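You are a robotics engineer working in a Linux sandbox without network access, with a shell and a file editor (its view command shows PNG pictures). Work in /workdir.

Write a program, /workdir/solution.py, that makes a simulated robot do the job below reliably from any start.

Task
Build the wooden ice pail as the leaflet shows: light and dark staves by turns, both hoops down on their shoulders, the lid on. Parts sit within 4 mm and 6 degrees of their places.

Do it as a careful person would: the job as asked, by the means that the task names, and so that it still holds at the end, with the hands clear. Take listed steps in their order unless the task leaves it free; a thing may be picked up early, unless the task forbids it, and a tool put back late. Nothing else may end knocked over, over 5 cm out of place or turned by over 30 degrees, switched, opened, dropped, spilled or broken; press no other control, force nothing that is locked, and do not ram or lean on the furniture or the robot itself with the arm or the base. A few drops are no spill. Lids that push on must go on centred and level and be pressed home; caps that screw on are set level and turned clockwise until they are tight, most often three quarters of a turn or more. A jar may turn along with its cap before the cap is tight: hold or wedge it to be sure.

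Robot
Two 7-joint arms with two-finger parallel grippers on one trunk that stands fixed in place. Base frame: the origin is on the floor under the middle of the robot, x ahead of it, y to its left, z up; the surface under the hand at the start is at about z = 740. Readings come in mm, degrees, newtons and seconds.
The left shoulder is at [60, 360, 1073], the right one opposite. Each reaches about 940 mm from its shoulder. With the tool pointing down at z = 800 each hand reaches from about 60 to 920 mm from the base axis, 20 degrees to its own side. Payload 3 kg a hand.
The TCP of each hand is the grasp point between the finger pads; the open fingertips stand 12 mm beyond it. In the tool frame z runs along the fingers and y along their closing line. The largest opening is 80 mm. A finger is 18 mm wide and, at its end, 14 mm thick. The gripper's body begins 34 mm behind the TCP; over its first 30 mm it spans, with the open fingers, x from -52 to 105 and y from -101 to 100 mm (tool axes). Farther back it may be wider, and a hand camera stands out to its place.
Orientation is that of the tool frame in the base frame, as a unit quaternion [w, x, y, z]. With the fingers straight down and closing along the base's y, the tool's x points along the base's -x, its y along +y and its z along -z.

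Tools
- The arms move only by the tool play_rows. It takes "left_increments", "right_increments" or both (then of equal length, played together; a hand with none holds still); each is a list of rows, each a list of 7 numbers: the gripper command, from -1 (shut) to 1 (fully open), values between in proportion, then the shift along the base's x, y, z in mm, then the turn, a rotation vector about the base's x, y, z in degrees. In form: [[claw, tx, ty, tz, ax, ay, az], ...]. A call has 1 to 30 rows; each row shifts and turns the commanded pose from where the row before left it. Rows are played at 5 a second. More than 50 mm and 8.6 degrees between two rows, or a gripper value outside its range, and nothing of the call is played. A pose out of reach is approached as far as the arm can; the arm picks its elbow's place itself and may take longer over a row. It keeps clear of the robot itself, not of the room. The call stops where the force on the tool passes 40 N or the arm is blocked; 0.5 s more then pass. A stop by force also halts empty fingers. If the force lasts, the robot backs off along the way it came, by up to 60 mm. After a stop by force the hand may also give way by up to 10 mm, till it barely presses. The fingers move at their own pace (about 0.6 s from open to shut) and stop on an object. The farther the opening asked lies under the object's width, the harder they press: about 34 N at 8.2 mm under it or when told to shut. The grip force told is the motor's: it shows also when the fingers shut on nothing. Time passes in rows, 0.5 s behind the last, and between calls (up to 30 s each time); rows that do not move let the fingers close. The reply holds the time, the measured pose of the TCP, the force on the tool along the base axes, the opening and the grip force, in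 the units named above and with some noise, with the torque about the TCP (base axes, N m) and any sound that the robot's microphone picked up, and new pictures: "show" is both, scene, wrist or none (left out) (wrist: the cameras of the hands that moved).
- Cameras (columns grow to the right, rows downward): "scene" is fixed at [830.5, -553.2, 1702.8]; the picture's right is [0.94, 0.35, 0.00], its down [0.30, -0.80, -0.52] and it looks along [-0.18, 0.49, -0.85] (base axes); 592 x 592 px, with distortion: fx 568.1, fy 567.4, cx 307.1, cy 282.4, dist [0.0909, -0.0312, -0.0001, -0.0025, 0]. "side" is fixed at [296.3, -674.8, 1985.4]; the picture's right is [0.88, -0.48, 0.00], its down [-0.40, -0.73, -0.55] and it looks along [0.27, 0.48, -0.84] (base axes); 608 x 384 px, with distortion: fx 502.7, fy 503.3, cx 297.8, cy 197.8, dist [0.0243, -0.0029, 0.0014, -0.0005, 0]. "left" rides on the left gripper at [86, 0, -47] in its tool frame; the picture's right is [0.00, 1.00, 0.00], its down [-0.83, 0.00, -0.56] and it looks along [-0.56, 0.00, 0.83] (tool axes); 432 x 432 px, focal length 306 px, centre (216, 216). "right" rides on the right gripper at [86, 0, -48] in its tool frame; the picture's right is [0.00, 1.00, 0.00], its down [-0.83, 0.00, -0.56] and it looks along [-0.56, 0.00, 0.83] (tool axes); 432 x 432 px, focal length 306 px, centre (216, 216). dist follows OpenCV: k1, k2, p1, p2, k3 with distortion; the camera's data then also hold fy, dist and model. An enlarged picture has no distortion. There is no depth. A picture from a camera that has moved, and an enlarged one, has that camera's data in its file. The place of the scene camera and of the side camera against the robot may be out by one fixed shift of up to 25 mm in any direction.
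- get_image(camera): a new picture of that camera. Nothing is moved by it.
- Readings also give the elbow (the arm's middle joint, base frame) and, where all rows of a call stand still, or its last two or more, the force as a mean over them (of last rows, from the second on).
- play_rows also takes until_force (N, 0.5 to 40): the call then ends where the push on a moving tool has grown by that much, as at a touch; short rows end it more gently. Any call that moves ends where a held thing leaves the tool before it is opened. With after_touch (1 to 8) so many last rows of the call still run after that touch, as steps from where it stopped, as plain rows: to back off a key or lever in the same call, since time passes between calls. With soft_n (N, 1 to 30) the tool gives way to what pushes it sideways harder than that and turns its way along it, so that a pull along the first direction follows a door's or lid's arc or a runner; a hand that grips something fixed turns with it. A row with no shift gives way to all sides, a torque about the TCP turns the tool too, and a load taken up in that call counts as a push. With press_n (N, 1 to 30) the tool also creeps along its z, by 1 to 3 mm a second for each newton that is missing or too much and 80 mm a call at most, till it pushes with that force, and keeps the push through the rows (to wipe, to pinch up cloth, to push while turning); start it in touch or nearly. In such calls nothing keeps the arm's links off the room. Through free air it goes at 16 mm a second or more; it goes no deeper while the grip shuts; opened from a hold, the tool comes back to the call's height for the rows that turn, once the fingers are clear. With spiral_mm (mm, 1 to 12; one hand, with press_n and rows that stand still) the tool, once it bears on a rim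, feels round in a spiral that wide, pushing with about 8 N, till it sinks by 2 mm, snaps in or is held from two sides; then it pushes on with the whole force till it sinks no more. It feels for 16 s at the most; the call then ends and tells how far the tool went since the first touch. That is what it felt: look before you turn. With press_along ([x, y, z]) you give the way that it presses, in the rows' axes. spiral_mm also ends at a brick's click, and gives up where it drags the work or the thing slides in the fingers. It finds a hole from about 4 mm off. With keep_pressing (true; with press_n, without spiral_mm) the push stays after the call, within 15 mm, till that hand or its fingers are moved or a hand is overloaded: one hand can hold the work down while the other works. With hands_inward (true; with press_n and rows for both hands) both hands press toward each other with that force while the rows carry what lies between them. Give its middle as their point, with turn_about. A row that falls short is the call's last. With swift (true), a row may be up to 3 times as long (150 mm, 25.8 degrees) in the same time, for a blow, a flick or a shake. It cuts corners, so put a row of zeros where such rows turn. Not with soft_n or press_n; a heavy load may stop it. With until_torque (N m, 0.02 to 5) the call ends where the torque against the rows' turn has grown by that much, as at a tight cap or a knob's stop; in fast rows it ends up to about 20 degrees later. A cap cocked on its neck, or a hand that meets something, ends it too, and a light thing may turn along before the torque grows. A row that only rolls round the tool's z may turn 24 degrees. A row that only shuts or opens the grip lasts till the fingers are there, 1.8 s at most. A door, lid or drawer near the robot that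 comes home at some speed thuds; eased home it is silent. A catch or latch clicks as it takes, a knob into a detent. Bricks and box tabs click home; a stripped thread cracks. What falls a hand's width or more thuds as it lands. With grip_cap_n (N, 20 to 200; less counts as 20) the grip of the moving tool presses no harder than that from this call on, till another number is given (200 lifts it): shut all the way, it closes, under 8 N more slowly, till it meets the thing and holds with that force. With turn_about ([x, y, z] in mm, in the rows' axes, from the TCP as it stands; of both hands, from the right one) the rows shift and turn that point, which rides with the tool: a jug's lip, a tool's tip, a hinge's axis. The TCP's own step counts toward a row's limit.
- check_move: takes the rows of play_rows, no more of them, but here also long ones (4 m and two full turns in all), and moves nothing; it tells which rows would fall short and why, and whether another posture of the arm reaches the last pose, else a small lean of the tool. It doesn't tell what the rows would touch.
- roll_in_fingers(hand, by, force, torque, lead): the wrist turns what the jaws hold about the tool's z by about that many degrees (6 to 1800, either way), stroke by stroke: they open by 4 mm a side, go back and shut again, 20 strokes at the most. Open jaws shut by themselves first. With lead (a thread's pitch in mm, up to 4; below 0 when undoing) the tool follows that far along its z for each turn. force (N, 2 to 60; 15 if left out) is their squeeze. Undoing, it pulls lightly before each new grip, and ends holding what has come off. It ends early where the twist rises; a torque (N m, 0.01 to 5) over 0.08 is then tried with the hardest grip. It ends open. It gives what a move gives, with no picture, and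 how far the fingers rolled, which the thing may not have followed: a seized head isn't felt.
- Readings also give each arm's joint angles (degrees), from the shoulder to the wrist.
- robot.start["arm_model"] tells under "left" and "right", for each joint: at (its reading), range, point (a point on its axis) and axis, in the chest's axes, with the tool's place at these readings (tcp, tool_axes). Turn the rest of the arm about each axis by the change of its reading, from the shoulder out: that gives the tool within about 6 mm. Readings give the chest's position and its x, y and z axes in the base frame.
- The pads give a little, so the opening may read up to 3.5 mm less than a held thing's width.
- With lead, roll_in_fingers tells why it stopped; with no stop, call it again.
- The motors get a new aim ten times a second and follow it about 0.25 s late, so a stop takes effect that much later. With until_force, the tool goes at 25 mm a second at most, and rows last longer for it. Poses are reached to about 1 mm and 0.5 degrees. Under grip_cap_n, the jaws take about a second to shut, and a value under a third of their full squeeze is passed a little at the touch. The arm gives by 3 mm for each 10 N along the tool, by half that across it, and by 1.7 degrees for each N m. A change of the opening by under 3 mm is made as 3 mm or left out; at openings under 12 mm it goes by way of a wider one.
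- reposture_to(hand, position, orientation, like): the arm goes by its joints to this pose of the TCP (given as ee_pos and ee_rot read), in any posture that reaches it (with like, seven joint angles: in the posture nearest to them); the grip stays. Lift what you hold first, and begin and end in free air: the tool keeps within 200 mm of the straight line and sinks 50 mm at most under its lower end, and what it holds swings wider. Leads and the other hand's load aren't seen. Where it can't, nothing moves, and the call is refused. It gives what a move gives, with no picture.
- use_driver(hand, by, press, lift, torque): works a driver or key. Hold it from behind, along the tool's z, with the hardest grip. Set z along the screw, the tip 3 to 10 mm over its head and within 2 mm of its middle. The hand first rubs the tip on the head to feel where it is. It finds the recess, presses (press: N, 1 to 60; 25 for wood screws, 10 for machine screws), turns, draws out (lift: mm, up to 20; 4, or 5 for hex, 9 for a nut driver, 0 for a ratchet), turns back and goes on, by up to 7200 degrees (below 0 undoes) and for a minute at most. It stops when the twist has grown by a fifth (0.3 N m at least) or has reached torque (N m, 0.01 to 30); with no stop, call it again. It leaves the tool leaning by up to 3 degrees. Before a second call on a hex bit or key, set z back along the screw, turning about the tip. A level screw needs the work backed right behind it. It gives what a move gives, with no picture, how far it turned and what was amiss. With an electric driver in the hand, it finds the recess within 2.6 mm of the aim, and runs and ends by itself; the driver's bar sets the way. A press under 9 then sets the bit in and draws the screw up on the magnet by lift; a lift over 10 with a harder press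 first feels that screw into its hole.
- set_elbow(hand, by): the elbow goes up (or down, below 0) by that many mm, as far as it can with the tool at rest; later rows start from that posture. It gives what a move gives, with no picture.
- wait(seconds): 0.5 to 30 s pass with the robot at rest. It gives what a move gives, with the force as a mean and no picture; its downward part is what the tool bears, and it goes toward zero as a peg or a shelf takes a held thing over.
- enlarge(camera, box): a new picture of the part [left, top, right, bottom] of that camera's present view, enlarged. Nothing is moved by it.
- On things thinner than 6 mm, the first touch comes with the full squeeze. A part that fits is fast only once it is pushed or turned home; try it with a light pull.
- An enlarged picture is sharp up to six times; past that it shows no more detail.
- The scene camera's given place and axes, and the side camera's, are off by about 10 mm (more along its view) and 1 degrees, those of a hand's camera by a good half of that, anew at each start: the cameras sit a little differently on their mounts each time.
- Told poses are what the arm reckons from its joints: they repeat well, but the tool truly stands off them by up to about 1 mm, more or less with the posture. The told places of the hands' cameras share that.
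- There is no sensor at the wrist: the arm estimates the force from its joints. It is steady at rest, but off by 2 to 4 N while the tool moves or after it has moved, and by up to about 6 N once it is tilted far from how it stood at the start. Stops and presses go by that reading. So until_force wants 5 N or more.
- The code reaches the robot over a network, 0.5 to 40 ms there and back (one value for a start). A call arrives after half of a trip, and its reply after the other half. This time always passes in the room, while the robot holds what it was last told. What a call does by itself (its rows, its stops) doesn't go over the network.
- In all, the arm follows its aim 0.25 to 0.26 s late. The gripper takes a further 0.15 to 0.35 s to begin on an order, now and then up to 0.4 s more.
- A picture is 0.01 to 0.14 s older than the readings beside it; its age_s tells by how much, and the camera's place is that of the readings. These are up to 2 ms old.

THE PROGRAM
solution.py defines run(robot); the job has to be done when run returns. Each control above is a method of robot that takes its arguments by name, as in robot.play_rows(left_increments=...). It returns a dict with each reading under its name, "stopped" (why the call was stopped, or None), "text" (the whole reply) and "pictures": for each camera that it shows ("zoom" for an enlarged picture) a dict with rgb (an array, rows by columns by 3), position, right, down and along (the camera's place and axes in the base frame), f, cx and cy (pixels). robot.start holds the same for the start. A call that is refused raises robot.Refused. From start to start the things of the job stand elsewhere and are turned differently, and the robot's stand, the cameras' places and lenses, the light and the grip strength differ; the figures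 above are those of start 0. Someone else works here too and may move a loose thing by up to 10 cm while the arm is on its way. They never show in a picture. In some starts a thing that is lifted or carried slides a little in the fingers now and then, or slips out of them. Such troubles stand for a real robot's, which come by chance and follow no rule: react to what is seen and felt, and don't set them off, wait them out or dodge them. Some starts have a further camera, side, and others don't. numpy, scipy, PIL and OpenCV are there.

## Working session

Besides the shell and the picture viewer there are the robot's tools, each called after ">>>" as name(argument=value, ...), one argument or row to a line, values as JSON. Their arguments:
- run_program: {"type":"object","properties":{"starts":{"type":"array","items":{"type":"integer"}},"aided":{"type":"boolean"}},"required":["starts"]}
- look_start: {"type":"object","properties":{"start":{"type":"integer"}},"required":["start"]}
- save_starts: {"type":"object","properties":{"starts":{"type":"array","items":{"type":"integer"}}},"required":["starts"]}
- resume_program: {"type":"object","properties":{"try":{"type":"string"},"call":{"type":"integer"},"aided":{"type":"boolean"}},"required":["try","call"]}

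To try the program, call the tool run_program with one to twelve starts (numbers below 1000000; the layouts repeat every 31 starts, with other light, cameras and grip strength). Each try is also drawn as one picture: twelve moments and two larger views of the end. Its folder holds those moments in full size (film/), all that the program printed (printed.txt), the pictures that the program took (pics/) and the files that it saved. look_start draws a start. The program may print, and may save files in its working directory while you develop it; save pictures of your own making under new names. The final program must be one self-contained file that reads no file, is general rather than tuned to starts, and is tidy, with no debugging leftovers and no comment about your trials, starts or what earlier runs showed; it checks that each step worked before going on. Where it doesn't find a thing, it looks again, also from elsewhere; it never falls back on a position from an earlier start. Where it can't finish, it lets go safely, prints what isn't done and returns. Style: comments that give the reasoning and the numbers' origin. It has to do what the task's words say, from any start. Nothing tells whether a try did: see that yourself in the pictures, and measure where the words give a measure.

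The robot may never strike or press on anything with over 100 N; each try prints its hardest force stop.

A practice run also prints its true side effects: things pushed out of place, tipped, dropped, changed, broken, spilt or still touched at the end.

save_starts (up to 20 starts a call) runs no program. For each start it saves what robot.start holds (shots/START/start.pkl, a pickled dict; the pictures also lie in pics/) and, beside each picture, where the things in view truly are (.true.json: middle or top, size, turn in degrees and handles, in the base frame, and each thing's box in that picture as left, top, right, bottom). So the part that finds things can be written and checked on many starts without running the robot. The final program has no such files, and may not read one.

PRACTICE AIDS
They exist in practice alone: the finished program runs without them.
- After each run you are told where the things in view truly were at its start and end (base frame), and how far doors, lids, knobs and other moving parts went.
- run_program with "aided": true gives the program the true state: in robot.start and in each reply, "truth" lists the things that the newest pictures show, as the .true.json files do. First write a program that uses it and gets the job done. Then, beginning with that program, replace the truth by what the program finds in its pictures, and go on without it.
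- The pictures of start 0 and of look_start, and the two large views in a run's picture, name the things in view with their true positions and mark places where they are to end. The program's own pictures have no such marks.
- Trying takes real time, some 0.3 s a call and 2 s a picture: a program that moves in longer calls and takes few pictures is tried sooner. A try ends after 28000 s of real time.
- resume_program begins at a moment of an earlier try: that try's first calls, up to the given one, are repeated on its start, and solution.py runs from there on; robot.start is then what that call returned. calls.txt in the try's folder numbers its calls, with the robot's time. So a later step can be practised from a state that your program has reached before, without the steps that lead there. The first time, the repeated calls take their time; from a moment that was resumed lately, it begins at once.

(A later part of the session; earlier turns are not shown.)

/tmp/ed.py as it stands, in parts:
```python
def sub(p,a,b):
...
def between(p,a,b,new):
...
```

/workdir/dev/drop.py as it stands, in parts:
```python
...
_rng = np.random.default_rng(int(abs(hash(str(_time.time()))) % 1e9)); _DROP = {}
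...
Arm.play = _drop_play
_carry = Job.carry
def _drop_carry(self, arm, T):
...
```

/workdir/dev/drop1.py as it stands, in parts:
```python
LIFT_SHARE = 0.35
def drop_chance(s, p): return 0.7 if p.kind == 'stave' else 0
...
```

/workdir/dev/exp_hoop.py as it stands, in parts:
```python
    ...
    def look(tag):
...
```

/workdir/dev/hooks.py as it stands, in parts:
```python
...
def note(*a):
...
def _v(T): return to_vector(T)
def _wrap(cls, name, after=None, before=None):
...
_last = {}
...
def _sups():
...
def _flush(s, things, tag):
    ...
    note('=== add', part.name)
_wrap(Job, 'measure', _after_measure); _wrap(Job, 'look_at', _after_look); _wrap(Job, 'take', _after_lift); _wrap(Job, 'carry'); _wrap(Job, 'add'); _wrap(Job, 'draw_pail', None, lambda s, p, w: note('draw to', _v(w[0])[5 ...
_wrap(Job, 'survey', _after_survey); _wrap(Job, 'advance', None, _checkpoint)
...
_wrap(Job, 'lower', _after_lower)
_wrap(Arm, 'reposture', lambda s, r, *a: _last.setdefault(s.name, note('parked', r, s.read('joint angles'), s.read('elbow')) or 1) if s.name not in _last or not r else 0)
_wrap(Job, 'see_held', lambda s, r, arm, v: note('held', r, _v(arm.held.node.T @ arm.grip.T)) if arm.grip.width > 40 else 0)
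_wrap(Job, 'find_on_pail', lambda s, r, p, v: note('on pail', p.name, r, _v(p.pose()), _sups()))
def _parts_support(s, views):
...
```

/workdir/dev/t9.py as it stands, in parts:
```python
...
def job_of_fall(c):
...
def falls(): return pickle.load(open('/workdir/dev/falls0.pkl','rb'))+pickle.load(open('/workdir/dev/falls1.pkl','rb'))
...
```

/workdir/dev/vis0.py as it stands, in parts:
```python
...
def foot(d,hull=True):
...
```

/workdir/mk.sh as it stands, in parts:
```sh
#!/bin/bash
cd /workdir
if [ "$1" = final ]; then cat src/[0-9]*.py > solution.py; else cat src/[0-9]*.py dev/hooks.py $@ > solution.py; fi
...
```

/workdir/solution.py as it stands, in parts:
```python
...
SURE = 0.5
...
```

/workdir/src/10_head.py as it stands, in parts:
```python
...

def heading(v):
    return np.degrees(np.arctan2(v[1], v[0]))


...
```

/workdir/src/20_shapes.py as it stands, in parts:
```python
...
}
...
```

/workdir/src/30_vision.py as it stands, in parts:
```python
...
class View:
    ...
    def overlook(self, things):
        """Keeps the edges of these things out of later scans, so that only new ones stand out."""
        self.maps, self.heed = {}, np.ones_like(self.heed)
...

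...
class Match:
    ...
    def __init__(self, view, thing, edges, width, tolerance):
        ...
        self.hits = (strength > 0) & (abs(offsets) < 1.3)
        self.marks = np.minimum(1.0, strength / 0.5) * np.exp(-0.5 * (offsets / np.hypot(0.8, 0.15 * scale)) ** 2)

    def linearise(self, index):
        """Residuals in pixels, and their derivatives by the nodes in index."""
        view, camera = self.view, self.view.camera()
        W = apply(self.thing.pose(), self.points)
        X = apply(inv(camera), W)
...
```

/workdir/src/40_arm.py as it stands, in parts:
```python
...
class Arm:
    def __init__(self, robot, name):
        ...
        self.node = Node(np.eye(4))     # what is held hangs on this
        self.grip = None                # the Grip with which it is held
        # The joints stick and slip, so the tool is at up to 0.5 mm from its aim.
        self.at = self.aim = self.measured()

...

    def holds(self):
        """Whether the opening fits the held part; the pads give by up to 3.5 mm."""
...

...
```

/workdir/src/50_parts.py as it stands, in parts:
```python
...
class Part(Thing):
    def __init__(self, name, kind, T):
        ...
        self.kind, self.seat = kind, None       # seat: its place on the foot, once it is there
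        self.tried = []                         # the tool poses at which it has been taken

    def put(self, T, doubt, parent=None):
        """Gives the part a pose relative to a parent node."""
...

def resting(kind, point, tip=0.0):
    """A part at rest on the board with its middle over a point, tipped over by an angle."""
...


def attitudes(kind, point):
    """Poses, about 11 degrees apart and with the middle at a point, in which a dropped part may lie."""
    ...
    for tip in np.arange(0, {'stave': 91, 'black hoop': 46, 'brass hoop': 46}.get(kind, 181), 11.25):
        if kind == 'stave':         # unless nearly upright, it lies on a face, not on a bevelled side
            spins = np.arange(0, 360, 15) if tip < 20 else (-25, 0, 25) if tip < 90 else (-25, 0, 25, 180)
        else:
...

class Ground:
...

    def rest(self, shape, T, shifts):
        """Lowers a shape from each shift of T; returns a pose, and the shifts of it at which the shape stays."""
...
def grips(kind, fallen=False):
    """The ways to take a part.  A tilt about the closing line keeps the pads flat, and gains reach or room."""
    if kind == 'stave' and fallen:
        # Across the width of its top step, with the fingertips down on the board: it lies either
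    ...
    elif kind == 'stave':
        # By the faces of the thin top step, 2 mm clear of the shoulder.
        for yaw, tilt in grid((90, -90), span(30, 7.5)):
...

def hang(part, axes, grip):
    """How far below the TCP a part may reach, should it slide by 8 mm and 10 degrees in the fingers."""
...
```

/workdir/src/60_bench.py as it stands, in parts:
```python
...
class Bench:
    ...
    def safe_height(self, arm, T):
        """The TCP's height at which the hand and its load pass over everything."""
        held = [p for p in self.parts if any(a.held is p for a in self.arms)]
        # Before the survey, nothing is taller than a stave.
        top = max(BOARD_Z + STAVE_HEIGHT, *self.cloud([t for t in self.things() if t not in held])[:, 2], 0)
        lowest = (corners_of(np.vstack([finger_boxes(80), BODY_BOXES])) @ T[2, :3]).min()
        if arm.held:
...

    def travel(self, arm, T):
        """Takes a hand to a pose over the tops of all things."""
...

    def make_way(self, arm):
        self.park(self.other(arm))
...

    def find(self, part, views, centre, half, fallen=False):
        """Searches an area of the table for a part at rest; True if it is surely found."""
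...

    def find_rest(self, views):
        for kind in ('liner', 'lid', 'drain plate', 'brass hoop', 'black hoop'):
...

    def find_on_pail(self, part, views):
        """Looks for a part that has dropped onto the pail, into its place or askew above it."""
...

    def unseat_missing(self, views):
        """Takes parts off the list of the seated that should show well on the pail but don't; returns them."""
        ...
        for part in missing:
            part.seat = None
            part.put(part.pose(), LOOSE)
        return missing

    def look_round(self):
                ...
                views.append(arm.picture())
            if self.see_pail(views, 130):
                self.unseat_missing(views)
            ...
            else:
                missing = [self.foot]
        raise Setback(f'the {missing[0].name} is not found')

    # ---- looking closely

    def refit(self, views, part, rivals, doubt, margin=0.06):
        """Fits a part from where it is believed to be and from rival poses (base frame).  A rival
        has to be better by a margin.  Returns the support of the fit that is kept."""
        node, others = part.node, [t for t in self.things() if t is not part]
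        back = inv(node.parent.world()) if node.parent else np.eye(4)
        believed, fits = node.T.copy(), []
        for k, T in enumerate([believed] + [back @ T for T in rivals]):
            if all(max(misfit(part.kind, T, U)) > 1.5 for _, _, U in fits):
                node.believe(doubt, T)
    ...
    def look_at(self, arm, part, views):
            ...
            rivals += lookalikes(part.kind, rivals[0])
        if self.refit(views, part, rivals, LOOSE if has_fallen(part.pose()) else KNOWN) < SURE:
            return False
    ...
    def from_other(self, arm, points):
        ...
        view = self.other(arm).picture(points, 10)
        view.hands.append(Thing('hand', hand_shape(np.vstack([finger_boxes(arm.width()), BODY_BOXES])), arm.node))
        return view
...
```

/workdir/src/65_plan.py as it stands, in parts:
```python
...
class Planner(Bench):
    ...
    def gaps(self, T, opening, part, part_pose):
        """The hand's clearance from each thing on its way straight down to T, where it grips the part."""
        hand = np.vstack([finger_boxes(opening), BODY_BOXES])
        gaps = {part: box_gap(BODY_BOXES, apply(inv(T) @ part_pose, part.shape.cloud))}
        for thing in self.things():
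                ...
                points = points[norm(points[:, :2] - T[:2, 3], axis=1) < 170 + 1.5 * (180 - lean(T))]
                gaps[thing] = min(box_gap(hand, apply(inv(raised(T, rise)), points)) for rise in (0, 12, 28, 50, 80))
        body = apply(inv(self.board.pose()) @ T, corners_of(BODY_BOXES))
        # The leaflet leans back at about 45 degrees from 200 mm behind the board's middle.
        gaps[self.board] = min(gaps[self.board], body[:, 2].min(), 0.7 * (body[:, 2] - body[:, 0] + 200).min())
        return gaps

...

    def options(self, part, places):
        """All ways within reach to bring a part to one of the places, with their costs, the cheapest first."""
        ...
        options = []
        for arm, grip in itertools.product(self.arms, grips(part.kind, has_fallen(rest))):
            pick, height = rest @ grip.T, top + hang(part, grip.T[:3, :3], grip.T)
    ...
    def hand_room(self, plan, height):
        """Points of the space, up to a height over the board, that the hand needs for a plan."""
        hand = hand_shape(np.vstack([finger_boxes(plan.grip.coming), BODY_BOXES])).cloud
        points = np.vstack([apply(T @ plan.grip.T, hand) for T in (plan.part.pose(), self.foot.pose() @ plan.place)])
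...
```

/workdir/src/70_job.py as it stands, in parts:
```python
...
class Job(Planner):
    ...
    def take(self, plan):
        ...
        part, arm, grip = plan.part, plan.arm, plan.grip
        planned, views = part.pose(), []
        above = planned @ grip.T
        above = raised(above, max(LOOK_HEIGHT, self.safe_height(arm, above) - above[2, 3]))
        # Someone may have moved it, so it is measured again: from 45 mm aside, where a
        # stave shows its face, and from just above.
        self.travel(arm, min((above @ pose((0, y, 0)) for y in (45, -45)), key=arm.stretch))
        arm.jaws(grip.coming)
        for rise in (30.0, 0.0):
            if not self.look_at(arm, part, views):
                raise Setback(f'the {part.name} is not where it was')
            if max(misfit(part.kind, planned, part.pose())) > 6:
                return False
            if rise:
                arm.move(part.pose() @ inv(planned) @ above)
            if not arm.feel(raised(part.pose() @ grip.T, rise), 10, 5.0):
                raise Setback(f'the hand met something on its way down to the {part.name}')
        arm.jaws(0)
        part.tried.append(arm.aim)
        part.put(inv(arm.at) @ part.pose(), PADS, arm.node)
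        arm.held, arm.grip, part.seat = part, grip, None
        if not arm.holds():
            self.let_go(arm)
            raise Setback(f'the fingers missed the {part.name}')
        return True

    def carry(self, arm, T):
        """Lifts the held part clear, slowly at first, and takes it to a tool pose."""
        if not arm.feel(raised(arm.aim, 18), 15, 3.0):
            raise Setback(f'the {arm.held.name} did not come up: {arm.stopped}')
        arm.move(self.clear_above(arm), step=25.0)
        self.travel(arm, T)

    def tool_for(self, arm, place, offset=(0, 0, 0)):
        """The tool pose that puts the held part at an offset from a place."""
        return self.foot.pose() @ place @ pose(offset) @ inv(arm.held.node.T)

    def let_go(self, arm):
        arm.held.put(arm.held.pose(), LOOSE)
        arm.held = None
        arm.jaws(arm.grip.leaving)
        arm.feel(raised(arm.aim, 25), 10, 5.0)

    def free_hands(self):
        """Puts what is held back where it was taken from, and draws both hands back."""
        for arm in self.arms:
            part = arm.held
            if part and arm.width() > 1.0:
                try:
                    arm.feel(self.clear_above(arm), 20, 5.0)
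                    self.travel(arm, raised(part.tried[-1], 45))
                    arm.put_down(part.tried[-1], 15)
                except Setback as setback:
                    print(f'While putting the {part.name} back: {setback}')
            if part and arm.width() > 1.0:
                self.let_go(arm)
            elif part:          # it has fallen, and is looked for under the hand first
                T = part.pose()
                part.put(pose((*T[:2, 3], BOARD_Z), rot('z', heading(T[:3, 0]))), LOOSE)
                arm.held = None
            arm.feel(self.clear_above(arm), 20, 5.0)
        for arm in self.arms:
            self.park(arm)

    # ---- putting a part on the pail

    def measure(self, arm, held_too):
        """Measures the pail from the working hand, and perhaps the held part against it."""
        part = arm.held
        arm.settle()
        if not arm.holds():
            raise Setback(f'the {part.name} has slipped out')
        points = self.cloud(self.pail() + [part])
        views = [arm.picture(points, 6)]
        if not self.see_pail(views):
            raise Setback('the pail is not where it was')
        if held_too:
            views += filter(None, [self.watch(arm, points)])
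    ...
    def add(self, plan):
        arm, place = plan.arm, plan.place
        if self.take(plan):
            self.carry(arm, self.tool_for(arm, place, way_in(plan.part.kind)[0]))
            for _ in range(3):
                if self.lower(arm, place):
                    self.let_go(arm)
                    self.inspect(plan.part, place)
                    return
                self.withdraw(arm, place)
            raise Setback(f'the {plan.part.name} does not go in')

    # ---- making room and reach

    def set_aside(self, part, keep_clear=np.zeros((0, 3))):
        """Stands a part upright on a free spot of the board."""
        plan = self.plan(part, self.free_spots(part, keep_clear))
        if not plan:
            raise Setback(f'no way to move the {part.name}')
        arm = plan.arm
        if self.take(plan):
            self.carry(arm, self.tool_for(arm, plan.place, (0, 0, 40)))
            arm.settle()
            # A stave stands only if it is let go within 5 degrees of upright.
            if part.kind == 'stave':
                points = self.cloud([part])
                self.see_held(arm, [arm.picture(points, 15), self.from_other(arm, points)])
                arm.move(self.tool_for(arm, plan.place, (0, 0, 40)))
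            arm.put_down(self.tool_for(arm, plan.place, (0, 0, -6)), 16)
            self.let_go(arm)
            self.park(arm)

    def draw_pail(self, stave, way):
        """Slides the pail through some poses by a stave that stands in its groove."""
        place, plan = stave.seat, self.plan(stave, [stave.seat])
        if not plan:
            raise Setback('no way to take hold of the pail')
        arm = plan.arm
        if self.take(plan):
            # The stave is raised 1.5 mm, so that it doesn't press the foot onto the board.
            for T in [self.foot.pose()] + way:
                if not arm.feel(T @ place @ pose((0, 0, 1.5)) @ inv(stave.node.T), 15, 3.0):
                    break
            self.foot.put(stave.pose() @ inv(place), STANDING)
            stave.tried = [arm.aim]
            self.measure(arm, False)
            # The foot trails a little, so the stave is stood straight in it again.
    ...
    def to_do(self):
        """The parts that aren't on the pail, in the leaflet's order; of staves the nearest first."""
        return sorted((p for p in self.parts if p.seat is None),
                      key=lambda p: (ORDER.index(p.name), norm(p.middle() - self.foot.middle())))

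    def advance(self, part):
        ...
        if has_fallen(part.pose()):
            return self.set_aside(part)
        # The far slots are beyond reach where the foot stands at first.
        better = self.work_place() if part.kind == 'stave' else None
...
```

View /workdir/v/a.png

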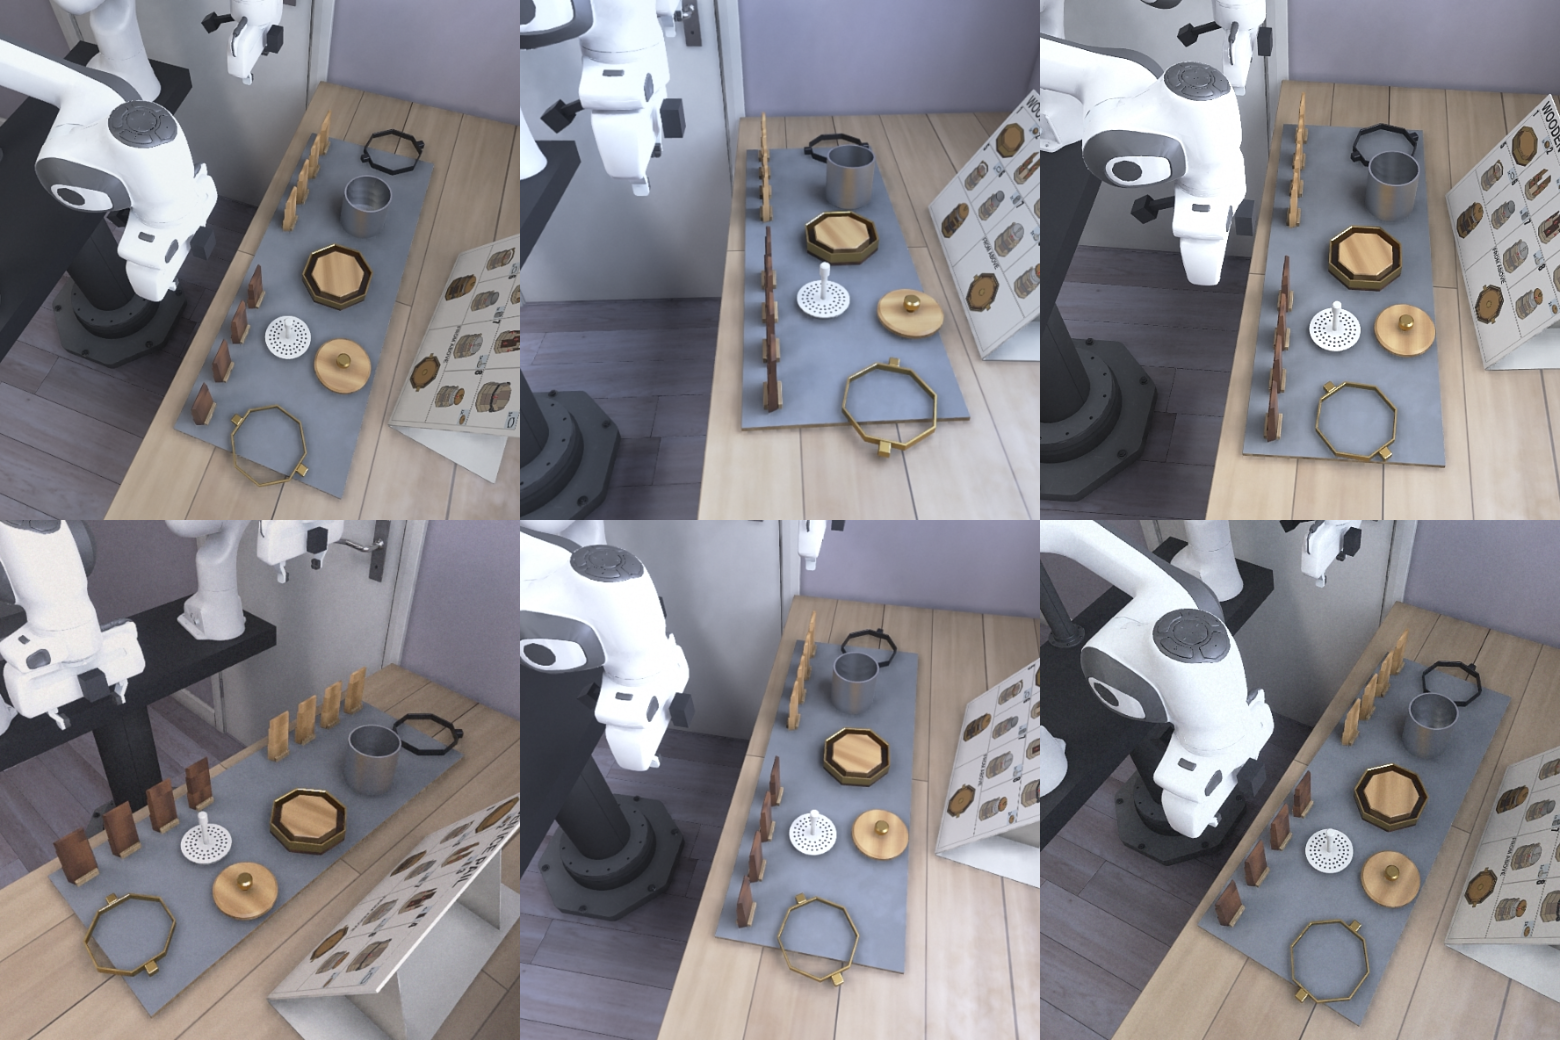

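```bash
cd /workdir && cat /tmp/ed.py && cat > /tmp/e1.py <<'E'
exec(open('/tmp/ed.py').read())
H,V,A,P,B,L,J=['/workdir/src/%s.py'%n for n in ('10_head','30_vision','40_arm','50_parts','60_bench','65_plan','70_job')]

sub(H,'''def heading(v):''','''def backed(T, distance):
    """A tool pose drawn back as nearly upwards as can be without its pads leaving their planes."""
    way = UP - T[2, 1] * T[:3, 1]
    return pose(distance * way / norm(way)) @ T


def heading(v):''')

sub(V,'''        """Keeps the edges of these things out of later scans, so that only new ones stand out."""''',
      '''        """From now on the edges of these things are no evidence for anything else."""''')
sub(V,'''        self.marks = np.minimum(1.0, strength / 0.5) * np.exp(-0.5 * (offsets / np.hypot(0.8, 0.15 * scale)) ** 2)
''','''        self.marks = np.minimum(1.0, strength / 0.5) * np.exp(-0.5 * (offsets / np.hypot(0.8, 0.15 * scale)) ** 2)
        column, row = np.clip(np.rint(u), 0, PICTURE - 1).astype(int).T
        overlooked = view.heed[turn_of(self.normals), row, column] == 0
        self.marks[overlooked] = 0.0
        self.share[overlooked] *= 0.3
''')

# ---- parts
sub(P,'''        self.tried = []                         # the tool poses at which it has been taken
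''','''        self.tried = []                         # the tool poses at which it has been taken
        self.lost = False                       # whether it has to be searched for
''')
between(P,'def resting(kind, point','def attitudes(','''def standing(kind, point):
    """A part upright on the board, with its middle over a point."""
    return pose((*(point - SHAPES[kind].middle)[:2], BOARD_Z))


''')
sub(P,'''    def rest(self, shape, T, shifts):''','''    def under(self, points):
        return self.height[tuple(self.cells(points).T)]

    def rest(self, shape, T, shifts):''')
between(P,'''    if kind == 'stave' and fallen:''','''        # By the faces of the thin top step''','''    if kind == 'stave':
''')
sub(P,'''def hang(part, axes, grip):''','''def width_grips(swings):
    """The ways to take a stave across its width, with the tool swung off its axis by some angles.
    The middles of the pads come to lie on the outer edges of its bevels."""
    for (z, thick), swing, yaw in itertools.product(
            ((10, 13.05), (22, 13.05), (34, 13.05), (55, 10.55), (66, 10.55), (77, 10.55), (99, 8.1)), swings, (0, 180)):
        T = pose((thick, 0, z), tool_axes(yaw, swing)) @ pose((0, 0, -2.5))
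        width = 2 * (21.18 + thick * TAN_22)
        yield Grip(T, 0.0, width, width + 20, width + 14)


def swing_of(grip):
    """How far off the vertical the tool is when the part that it holds is upright."""
    return 180 - lean(grip.T)


def hand_boxes(opening):
    return np.vstack([finger_boxes(opening), BODY_BOXES])


def second_grip(first):
    """The grip with which the other hand can take a stave over and stand it up; None if there is no room."""
    hand, stave = apply(first.T, hand_shape(hand_boxes(first.leaving)).cloud), SHAPES['stave'].cloud
    for grip in sorted(width_grips(span(45, 15)), key=lambda grip: swing_of(grip) - 0.5 * grip.T[2, 3]):
        # Its camera has to be on the side away from the first hand.
        if grip.T[2, 3] > 50 and grip.T[:3, 0] @ first.T[:3, 2] > 0.1:
            poses = [inv(grip.T @ pose((0, 0, -back))) for back in (0, 20, 40, 70)]
            if (min(box_gap(hand_boxes(grip.coming), apply(T, hand)) for T in poses) > 8
                    and box_gap(BODY_BOXES, apply(poses[0], stave)) > 4):
                return grip._replace(dislike=0.3 * swing_of(grip) + 0.1 * (99 - grip.T[2, 3]))
    return None


def hang(part, axes, grip):''')

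# ---- bench
between(B,'''    def travel(self, arm, T):''','''    def make_way(''','''    def swing(self, arm, T):
        """Takes a hand to a pose by the joints, and into the arm's natural posture: left to
        itself, the elbow wanders outwards as the wrist turns."""
        high = self.clear_above(arm, 50)        # a move by the joints may sink 50 mm on its way
        over = raised(T, max(0.0, self.safe_height(arm, T) + 50 - T[2, 3]))
        arm.move(self.clear_above(arm), arm.within_reach(high))
        if not arm.reposture(arm.within_reach(over), PARKED_JOINTS):
            arm.move(*arm.route(arm.aim, arm.within_reach(over), high[2, 3]))
        arm.move(raised(over, -min(50.0, over[2, 3] - T[2, 3])), T)

    def travel(self, arm, T):
        """Takes a hand to a pose over the tops of all things."""
        self.make_way(arm)
        if norm(T[:2, 3] - arm.aim[:2, 3]) < 6 and norm(to_vector(inv(T) @ arm.aim)[3:]) < 3:
            arm.move(T)
        elif min(lean(T), lean(arm.aim)) < 147:     # it is with the tool far off the vertical that the elbow strays
            self.swing(arm, T)
        else:
            arm.move(*arm.route(arm.aim, T, max(self.safe_height(arm, arm.aim), self.safe_height(arm, T))))

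    def park(self, arm):
        """Draws a hand back out of the other one's way, with its camera on the pail."""
        middle = self.foot.pose()[1, 3] if self.foot else 0.0
        T = pose((500, np.clip(middle, -90, 90) - 330 * arm.side, 1090), tool_axes(40 * arm.side, 28))
        if norm(T[:3, 3] - arm.aim[:3, 3]) > 45 or norm(to_vector(inv(T) @ arm.aim)[3:]) > 5:
            self.swing(arm, T)
        if not arm.held:
            arm.jaws(80)        # wide open, the fingers are out of the picture's middle

''')
sub(B,'''        held = [p for p in self.parts if any(a.held is p for a in self.arms)]
        # Before the survey, nothing is taller than a stave.
        top = max(BOARD_Z + STAVE_HEIGHT, *self.cloud([t for t in self.things() if t not in held])[:, 2], 0)
        lowest = (corners_of(np.vstack([finger_boxes(80), BODY_BOXES])) @ T[2, :3]).min()''',
'''        held = [p for p in self.parts if any(a.held is p for a in self.arms)]
        # Before the survey, nothing is taller than a stave.
        top = max(BOARD_Z + STAVE_HEIGHT, *self.cloud([t for t in self.things() if t not in held])[:, 2], 0)
        lowest = (corners_of(hand_boxes(80)) @ T[2, :3]).min()''')
between(B,'''    def find(self, part, views''','''    def find_rest(''','''    def find(self, part, views, centre, half):
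        """Searches an area of the table for a part that stands upright; True if it is surely found."""
        kind, others = part.kind, [t for t in self.things() if t is not part]
        poses = spun(kind, standing(kind, centre), np.arange(0, 360, 12) if kind == 'stave' else np.arange(0, 45, 7.5))
        poses = search(views, part.shape, poses, half, 6, count=12)
        # No part stands where another one does.
        poses = [T for T in poses if all(norm((apply(T, part.shape.middle) - t.middle())[:2]) > 25
                                         for t in others if t is not self.board)][:4]
        return self.try_poses(views, part, [U for T in poses for U in lookalikes(kind, T)], LOOSE) > SURE

    def name_staves(self, staves, views):
        """Deals the names of some staves out among them by how bright they look."""
        def shade(stave):
            # Each picture is exposed by itself, so a stave is compared with the board in the same one.
            pairs = [(v.colour(stave, self.things()), v.colour(self.board, self.things())) for v in views]
            return np.mean([a[1] / b[1] for a, b in pairs if a is not None and b is not None] or 1.0)

        for stave, name in zip(sorted(staves, key=shade), sorted(stave.name for stave in staves)):
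            stave.name = name

    def find_staves(self, views):
        """The staves start in the board's holders."""
        staves = [Part(name, 'stave', self.board.pose() @ pose(holder + (6.5, 0, 0), rot('z', 180)))
                  for name, holder in zip(4 * ['light stave', 'dark stave'], HOLDERS)]
        self.parts += staves
        for stave in staves:
            if self.try_poses(views, stave, [stave.pose()], STANDING) < SURE:
                if not self.find(stave, views, stave.middle(), (130, 130)):
                    return False
        self.name_staves(staves, views)
        return True

''')
between(B,'''    def find_on_pail(''','''    def unseat_missing(''','''    def poses_on_pail(self, part, views):
        """The likeliest poses for a part that has dropped onto the pail, into its place or askew above it."""
        turns = [0] if is_round(part.kind) else np.arange(0, 360 if part.kind == 'stave' else 180, 45)
        poses = [self.foot.pose() @ seat @ from_vector((0, 0, 0, *tilt, 0))
                 for seat in seats(part.kind, turns) for tilt in grid(span(10, 10), span(10, 10))]
        return scan(views, part.shape, poses, grid(span(9, 3), span(9, 3), np.arange(0, 110, 3)), 3,
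                    [t for t in self.things() if t is not part], 3)

    def find_again(self, part, views):
        """Looks for a part that may lie anyhow and on anything: near where it was, then all over the table."""
        others, before = [t for t in self.things() if t is not part], part.pose()
        for view in views:
            view.overlook(others)
        poses = self.poses_on_pail(part, views)
        for centre, half in ((part.middle(), (130, 130)), (self.board.middle(), TABLE_HALF)):
            poses += search(views, part.shape, list(attitudes(part.kind, centre)), half, 6, (), 8, Ground(others))
            score = self.try_poses(views, part, [U for T in poses for U in lookalikes(part.kind, T)], ANYHOW)
            poses = [part.pose()]
            if score > SURE + 0.08:
                break
        for view in views:
            view.overlook([])
        part.lost = score < SURE
        part.put(before if part.lost else part.pose(), LOOSE)

''')
sub(B,'''            part.seat = None
            part.put(part.pose(), LOOSE)
        return missing''','''            part.seat, part.lost = None, True
            part.put(part.pose(), LOOSE)
        return missing''')
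between(B,'''            if self.see_pail(views, 130):''','''    # ---- looking closely''','''            missing = [self.foot]
            if self.see_pail(views, 130):
                self.unseat_missing(views)
                moved = [p for p in self.parts if p.seat is None and (p.lost or self.refit(views, p, [], LOOSE) < SURE)]
                for part in moved:
                    self.find_again(part, views)
                self.name_staves([p for p in moved if p.kind == 'stave' and not p.lost], views)
                missing = [p for p in moved if p.lost]
            if not missing:
                return
        raise Setback(f'the {missing[0].name} is not found')

''')
sub(B,'''LOOSE if has_fallen(part.pose()) else KNOWN) < SURE''','''LOOSE if lean(part.pose()) > 3 else KNOWN) < SURE''')
sub(B,'''hand_shape(np.vstack([finger_boxes(arm.width()), BODY_BOXES]))''','''hand_shape(hand_boxes(arm.width()))''')

# ---- planner
sub(L,'''        """The hand's clearance from each thing on its way straight down to T, where it grips the part."""
        hand = np.vstack([finger_boxes(opening), BODY_BOXES])
''','''        """The hand's clearance from each thing on its way down to T, where it grips the part."""
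        hand = hand_boxes(opening)
''')
sub(L,'''apply(inv(raised(T, rise)), points)) for rise''','''apply(inv(backed(T, rise)), points)) for rise''')
sub(L,'''        # The leaflet leans back at about 45 degrees from 200 mm behind the board's middle.
        gaps[self.board] = min(gaps[self.board], body[:, 2].min(), 0.7 * (body[:, 2] - body[:, 0] + 200).min())
''','''        # The leaflet leans back at about 45 degrees from 200 mm behind the board's middle,
        # and the table ends at a wall some 160 mm to the left of the board.
        gaps[self.board] = min(gaps[self.board], body[:, 2].min(), 0.7 * (body[:, 2] - body[:, 0] + 200).min(),
                               BOARD_HALF[1] + 150 - body[:, 1].max())
''')
sub(L,'''    def options(self, part, places):''','''    def rescue_grips(self, stave):
        """The ways to take a toppled stave such that this hand or, after it, the other one can stand it up."""
        rest, ground = stave.pose(), Ground([self.board] + self.pail())
        for grip in width_grips(span(135, 15)):
            T = rest @ grip.T
            tips = apply(T, grid((-9, 9), (-51, -38, -25, 25, 38, 51), [12]))
            rise = max(0.0, (ground.under(tips) - tips[:, 2]).max() + 1.2)
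            # Pads that end up to 4 mm above the edges still hold it by its bevels.
            if lean(T) > 130 and tips[:, 2].min() + rise < apply(T, (0, 0, 2.5))[2] + 4:
                grip = grip._replace(T=inv(rest) @ raised(T, rise))
                last = grip._replace(dislike=0.3 * swing_of(grip)) if swing_of(grip) < 46 else second_grip(grip)
                if last and box_gap(BODY_BOXES, apply(inv(grip.T), stave.shape.cloud)) > 4:
                    yield grip._replace(dislike=last.dislike + 0.5 * (180 - lean(T)) + 0.5 * rise)

    def holds(self, part):
        """The arms and grips that a part can be held with."""
        for arm in self.arms:
            if arm.held is part:
                return [(arm, arm.grip._replace(T=inv(part.node.T)))]
        fallen = has_fallen(part.pose())
        ways = self.rescue_grips(part) if fallen and part.kind == 'stave' else grips(part.kind, fallen)
        return itertools.product(self.arms, ways)

    def options(self, part, places):''')
sub(L,'''in itertools.product(self.arms, grips(part.kind, has_fallen(rest))):''','''in self.holds(part):''')
sub(L,'''hand_shape(np.vstack([finger_boxes(plan.grip.coming), BODY_BOXES])).cloud''','''hand_shape(hand_boxes(plan.grip.coming)).cloud''')

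# ---- job
between(J,'''        planned, views = part.pose(), []''','''    def tool_for(''','''        planned, views = part.pose(), []
        above = backed(planned @ grip.T, LOOK_HEIGHT)
        above = raised(above, max(0.0, self.safe_height(arm, above) - above[2, 3]))
        # Someone may have moved it, so it is measured again: from 45 mm aside, where a
        # stave shows its face, and from just above.
        self.travel(arm, min((above @ pose((0, y, 0)) for y in (45, -45)), key=arm.stretch))
        arm.jaws(grip.coming)
        flat = has_fallen(planned) and part.kind == 'stave'
        for rise in (30.0, 5.0 if flat else 0.0):
            if not self.look_at(arm, part, views):
                part.lost = True
                raise Setback(f'the {part.name} is not where it was')
            if max(misfit(part.kind, planned, part.pose())) > 6:
                return False
            if len(views) == 1:
                arm.move(part.pose() @ inv(planned) @ above)
            if not arm.feel(backed(part.pose() @ grip.T, rise), 10, 5.0):
                raise Setback(f'the hand met something on its way down to the {part.name}')
        if flat:        # its edges may lie right on the board, so the fingertips feel for that
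            arm.put_down(backed(part.pose() @ grip.T, -4), 9)
        arm.jaws(0)
        part.tried.append(arm.aim)
        self.have(arm, part, grip, arm.aim)
        if not arm.holds():
            self.let_go(arm)
            raise Setback(f'the fingers missed the {part.name}')
        return True

    def have(self, arm, part, grip, source):
        part.put(inv(arm.at) @ part.pose(), PADS, arm.node)
        arm.held, arm.grip, arm.source, part.seat = part, grip, source, None

    def lift(self, arm):
        """Lifts the held part clear, slowly at first."""
        if not arm.feel(raised(arm.aim, 18), 15, 3.0):
            raise Setback(f'the {arm.held.name} did not come up: {arm.stopped}')
        arm.move(self.clear_above(arm), step=25.0)

''')
between(J,'''    def let_go(self, arm):''','''    # ---- putting a part on the pail''','''    def let_go(self, arm):
        arm.held.put(arm.held.pose(), LOOSE)
        arm.held = None
        arm.jaws(arm.grip.leaving)
        arm.feel(backed(arm.aim, 25), 10, 5.0)

    def check_held(self, arm):
        """Measures the held part from both hands."""
        arm.settle()
        if not arm.holds():
            raise Setback(f'the {arm.held.name} has slipped out')
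        points = self.cloud([arm.held])
        return self.see_held(arm, [arm.picture(points, 15), self.from_other(arm, points)])

    def set_down(self, arm, place):
        """Stands the held part on the board."""
        self.travel(arm, self.tool_for(arm, place, (0, 0, 40)))
        self.check_held(arm)        # a stave stands only if it is let go within 5 degrees of upright
        arm.move(self.tool_for(arm, place, (0, 0, 40)))
        arm.put_down(self.tool_for(arm, place, (0, 0, -6)), 16)
        self.let_go(arm)
        self.park(arm)

    def stand_held(self, arm):
        """Stands the held part on a free spot, well away from the pail; False if there is none in reach."""
        plan = self.plan(arm.held, self.free_spots(arm.held, self.foot.middle() + circle(110, 0)))
        if plan:
            self.set_down(arm, plan.place)
        return bool(plan)

    def put_back(self, arm):
        """Puts the held part where it was taken from; but a holder is too narrow to be found blind."""
        arm.feel(self.clear_above(arm), 20, 5.0)
        if not (arm.held.kind == 'stave' and self.stand_held(arm)) and arm.source is not None:
            self.travel(arm, raised(arm.source, 45))
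            arm.put_down(arm.source, 15)

    def free_hands(self):
        """Puts down what is held, and draws both hands back."""
        for arm in sorted(self.arms, key=lambda arm: bool(arm.held)):
            if arm.held and arm.width() > 1.0:
                try:
                    self.put_back(arm)
                except Setback as setback:
                    print(f'While putting a part down: {setback}.')
            if arm.held:
                arm.held.lost = True
                self.let_go(arm)
            arm.feel(self.clear_above(arm), 20, 5.0)
        for arm in self.arms:
            self.park(arm)

''')
sub(J,'''            part.put(part.pose(), LOOSE)
            raise Setback(f'the {part.name} is not seen in its place')''','''            part.put(part.pose(), LOOSE)
            part.lost = True
            raise Setback(f'the {part.name} is not seen in its place')''')
sub(J,'''            self.carry(arm, self.tool_for(arm, place, way_in(plan.part.kind)[0]))''','''            self.lift(arm)
            self.travel(arm, self.tool_for(arm, place, way_in(plan.part.kind)[0]))''')
between(J,'''        arm = plan.arm
        if self.take(plan):
            self.carry(arm, self.tool_for(arm, plan.place, (0, 0, 40)))''','''    def draw_pail(''','''        if self.take(plan):
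            self.lift(plan.arm)
            self.set_down(plan.arm, plan.place)

    def hand_over(self, arm):
        """Passes a stave to the other hand.  The two tools meet in a V over the board's front."""
        stave, taker, grip = arm.held, self.other(arm), second_grip(arm.grip)
        half = lean(inv(grip.T) @ arm.grip.T) / 2
        meeting = pose((self.board.middle()[0] - 110, 0, 0), tool_axes(90 * taker.side, half))
        mine = meeting @ inv(grip.T) @ inv(stave.node.T)
        rise = max(self.safe_height(taker, meeting), self.safe_height(arm, mine) - mine[2, 3])
        self.travel(arm, raised(mine, rise))
        taker.jaws(grip.coming)
        self.swing(taker, raised(meeting, rise) @ pose((0, 0, -110)))
        try:
            if not self.check_held(arm):
                raise Setback(f'the {stave.name} is not seen in the fingers')
            T = stave.pose() @ grip.T
            taker.move(T @ pose((0, 0, -70)))
            if not taker.feel(T, 10, 5.0):
                raise Setback(f'the second hand met something on its way to the {stave.name}')
            taker.jaws(0)
            if abs(taker.width() - grip.width) > 4:
                raise Setback(f'the second hand missed the {stave.name}')
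        except Setback:
            taker.jaws(grip.coming)
            taker.feel(raised(meeting, rise) @ pose((0, 0, -110)), 20, 5.0)
            raise
        self.have(taker, stave, grip, None)
        arm.held = None
        arm.jaws(arm.grip.leaving)
        arm.feel(arm.aim @ pose((0, 0, -90)), 10, 5.0)
        return taker

    def rescue(self, stave):
        """Stands a toppled stave up again.  A hand that takes it from above would have to lie
        flat on the board to do so, and passes it on to the other one."""
        plan = self.plan(stave, [inv(self.foot.pose()) @ stave.pose()], BLOCKER_COST)
        if not plan:
            raise Setback(f'no way to take the toppled {stave.name}')
        if plan.blockers:
            return self.set_aside(plan.blockers[0], self.hand_room(plan, STAVE_HEIGHT + 10))
        arm = plan.arm
        if self.take(plan):
            self.lift(arm)
            if swing_of(plan.grip) > 46:
                arm = self.hand_over(arm)
            if not self.stand_held(arm):
                raise Setback(f'no room to stand the {stave.name} up')

''')
sub(J,'''            stave.tried = [arm.aim]
''','')
sub(J,'''        """The parts that aren't on the pail, in the leaflet's order; of staves the nearest first."""''','''        """The parts that aren't on the pail, in the leaflet's order; of staves a toppled one first, then the nearest."""''')
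sub(J,'''key=lambda p: (ORDER.index(p.name), norm(p.middle() - self.foot.middle())))''','''key=lambda p: (ORDER.index(p.name), not has_fallen(p.pose()), norm(p.middle() - self.foot.middle())))''')
sub(J,'''            return self.set_aside(part)
        # The far slots''','''            return self.rescue(part) if part.kind == 'stave' else self.set_aside(part)
        # The far slots''')
sub(A,'''        self.grip = None                # the Grip with which it is held
''','''        self.grip, self.source = None, None     # the Grip with which it is held, and the tool pose it was taken at
''')
E
python /tmp/e1.py && ./mk.sh final && grep -n "carry\|find_on_pail\|find_dropped" src/*.py dev/hooks.py
```

```text
def sub(p,a,b):
    p='/workdir/'+p; s=open(p).read(); assert s.count(a)==1,(p,s.count(a),a); open(p,'w').write(s.replace(a,b))
def between(p,a,b,new):
    p='/workdir/'+p; s=open(p).read(); i=s.index(a); j=s.index(b,i) if b else len(s); open(p,'w').write(s[:i]+new+s[j:])Traceback (most recent call last):
  File "/tmp/e1.py", line 4, in <module>
    sub(H,'''def heading(v):''','''def backed(T, distance):
    ~~~^^^^^^^^^^^^^^^^^^^^^^^^^^^^^^^^^^^^^^^^^^^^^^^^^^^^
        """A tool pose drawn back as nearly upwards as can be without its pads leaving their planes."""
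        ^^^^^^^^^^^^^^^^^^^^^^^^^^^^^^^^^^^^^^^^^^^^^^^^^^^^^^^^^^^^^^^^^^^^^^^^^^^^^^^^^^^^^^^^^^^^^^^
    ...<3 lines>...
    
    
    def heading(v):''')
    ^^^^^^^^^^^^^^^^^^^
  File "<string>", line 2, in sub
FileNotFoundError: [Errno 2] No such file or directory: '/workdir//workdir/src/10_head.py'
```

```bash
cd /workdir && sed -i "s#'/workdir/src/%s.py'#'src/%s.py'#" /tmp/e1.py && python /tmp/e1.py && python - <<'E'
exec(open('/tmp/ed.py').read())
sub('src/60_bench.py','''        arm.move(raised(over, -min(50.0, over[2, 3] - T[2, 3])), T)
''','''        if norm(T[:3, 3] - arm.aim[:3, 3]) > 2:
            arm.move(raised(over, -min(50.0, over[2, 3] - T[2, 3])), T)
''')
sub('src/70_job.py','''        arm.settle()
        if not arm.holds():
            raise Setback(f'the {arm.held.name} has slipped out')
        points = self.cloud([arm.held])''','''        arm.settle()
        if arm.is_empty():
            raise Setback(f'the {arm.held.name} has slipped out')
        points = self.cloud([arm.held])''')
sub('src/70_job.py','''if arm.held and arm.width() > 1.0:''','''if arm.held and not arm.is_empty():''')
sub('src/40_arm.py','''    def holds(self):''','''    def is_empty(self):
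        return self.width() < 1.0

    def holds(self):''')
sub('dev/hooks.py',"_wrap(Job, 'carry');","_wrap(Job, 'lift'); _wrap(Job, 'rescue', None, lambda s, p: note('RESCUE', p.name, _v(p.pose()), 'lean %.0f' % lean(p.pose()))); _wrap(Job, 'put_back', None, lambda s, a: note('put back'));")
sub('dev/hooks.py',"_wrap(Job, 'find_on_pail', lambda s, r, p, v: note('on pail', p.name, r, _v(p.pose()), _sups()))",
'''_wrap(Job, 'find_again', lambda s, r, p, v: note('again', p.name, 'LOST' if p.lost else 'found', p.middle(), 'lean %.0f' % lean(p.pose()), 'xz %.2f' % p.pose()[2, 0], sorted(_last.pop('sup', []))[::-1][:6]), lambda s, p, v: _last.pop('sup', 0))
_wrap(Job, 'hand_over', lambda s, r, a: note('handed', r.width(), r.read('contact_force'), _v(r.held.node.T @ r.grip.T)), lambda s, a: note('hand over from', a.name, _v(a.grip.T), 'to', _v(second_grip(a.grip).T)))
_wrap(Job, 'check_held', lambda s, r, a: (note('check held', r, _v(a.held.node.T @ a.grip.T), _sups(), 'w', a.width()), _flush(s, [a.held], 'held')))
_wrap(Job, 'set_down', lambda s, r, a, p: note('set down'))''')
sub('dev/hooks.py',"_wrap(Job, 'see_held', lambda s, r, arm, v: note('held', r, _v(arm.held.node.T @ arm.grip.T)) if arm.grip.width > 40 else 0)\n","")
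sub('dev/hooks.py',"""_wrap(Arm, 'reposture', lambda s, r, *a: _last.setdefault(s.name, note('parked', r, s.read('joint angles'), s.read('elbow')) or 1) if s.name not in _last or not r else 0)""",
"""_wrap(Arm, 'reposture', lambda s, r, T, *a: note('swung', s.name, r, T[:3, 3], s.read('joint angles'), s.read('elbow')) if abs(T[0, 3] - 500) > 0.01 or not r else 0)""")
s=open('dev/drop.py').read()
i=s.index('_carry = Job.carry')
open('dev/drop.py','w').write(s[:i]+'''_lift = Job.lift
def _drop_lift(self, arm):
    p = arm.held; p.drops = getattr(p, 'drops', 0); _DROP.clear()
    if _rng.random() < drop_chance(self, p):
        p.drops += 1
        _DROP.update(arm=arm, call=0, at=2 if _rng.random() < LIFT_SHARE else 3, frac=_rng.uniform(0.05, 0.95))
    _lift(self, arm)
Job.lift = _drop_lift
''')
E
./mk.sh final; cat > dev/t10.py <<'E'
exec(open('/workdir/dev/t9.py').read().split("if __name__=='__main__':\n    cs=falls")[0])
cs=falls(); res={}
for i in [int(a) for a in sys.argv[2:]] or range(int(sys.argv[1]),len(cs),2):
    s,p=job_of_fall(cs[i]); t=time.time()
    pl=s.plan(p,[inv(s.foot.pose())@p.pose()],BLOCKER_COST)
    if not pl: print(i,'NONE',flush=True); continue
    g=second_grip(pl.grip) if swing_of(pl.grip)>46 else None
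    aside=[bool(s.plan(b,s.free_spots(b,s.hand_room(pl,120)))) for b in pl.blockers]
    print(i,'cost %.0f'%pl.cost,pl.arm.name,'z %.0f swing %.0f tilt %.0f'%(pl.grip.T[2,3],swing_of(pl.grip),180-lean(p.pose()@pl.grip.T)),'direct' if g is None else 'B z %.0f swing %.0f V %.0f'%(g.T[2,3],swing_of(g),lean(inv(g.T)@pl.grip.T)),[b.name for b in pl.blockers],aside,'%.0fs'%(time.time()-t),flush=True)
E
OMP_NUM_THREADS=1 python dev/t10.py 0 0 1 2 3 4 5 6 7
```

```text
0 cost 147 left z 101 swing 45 tilt 45 direct ['light stave', 'liner'] [True, False] 3s
1 cost 61 left z 55 swing 90 tilt 27 B z 102 swing 0 V 90 ['liner'] [True] 3s
2 cost 30 left z 96 swing 90 tilt 14 B z 57 swing 45 V 135 [] [] 4s
3 cost 14 left z 9 swing 105 tilt 21 B z 102 swing 0 V 105 [] [] 4s
4 cost 7 right z 23 swing 75 tilt 15 B z 102 swing 0 V 75 [] [] 4s
5 cost 19 right z 34 swing 90 tilt 15 B z 101 swing 15 V 105 [] [] 4s
6 cost 59 right z 55 swing 75 tilt 23 B z 102 swing 0 V 75 ['drain plate'] [True] 6s
7 cost 45 right z 9 swing 105 tilt 1 B z 102 swing 0 V 105 ['brass hoop'] [False] 4s
```

```bash
cd /workdir && export OMP_NUM_THREADS=1; (python dev/t10.py 0 > /tmp/t10_0.txt 2>&1 & python dev/t10.py 1 > /tmp/t10_1.txt 2>&1 & ) ; cat > dev/drop2.py <<'E'
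LIFT_SHARE = 0.0
def drop_chance(s, p): return 1.0 if p.kind == 'stave' and p.drops < 1 and not has_fallen(p.pose()) and s.arms[0].held is p or p.kind == 'stave' and p.drops < 1 and not has_fallen(p.pose()) and s.arms[1].held is p else 0
_to_do = Job.to_do
Job.to_do = lambda s: [p for p in _to_do(s) if p.kind == 'stave'] if len(s.pail()) < 6 else []
E
cat > dev/drop2.py <<'E'
LIFT_SHARE = 0.0
def drop_chance(s, p): return 1.0 if p.kind == 'stave' and p.drops < 1 and not s.drawing else 0
Job.drawing = False
_to_do = Job.to_do
Job.to_do = lambda s: [p for p in _to_do(s) if p.kind == 'stave'] if len(s.pail()) < 6 else []
E
./mk.sh dev/drop.py dev/drop2.py; sleep 450; cat /tmp/t10_?.txt | grep -c .; grep -c NONE /tmp/t10_?.txt; grep -h "False" /tmp/t10_?.txt
```

```text
246
/tmp/t10_0.txt:9
/tmp/t10_1.txt:7
0 cost 147 left z 101 swing 45 tilt 45 direct ['light stave', 'liner'] [True, False] 3s
7 cost 45 right z 9 swing 105 tilt 1 B z 102 swing 0 V 105 ['brass hoop'] [False] 4s
31 cost 51 right z 10 swing 90 tilt 3 B z 102 swing 0 V 90 ['brass hoop'] [False] 2s
```

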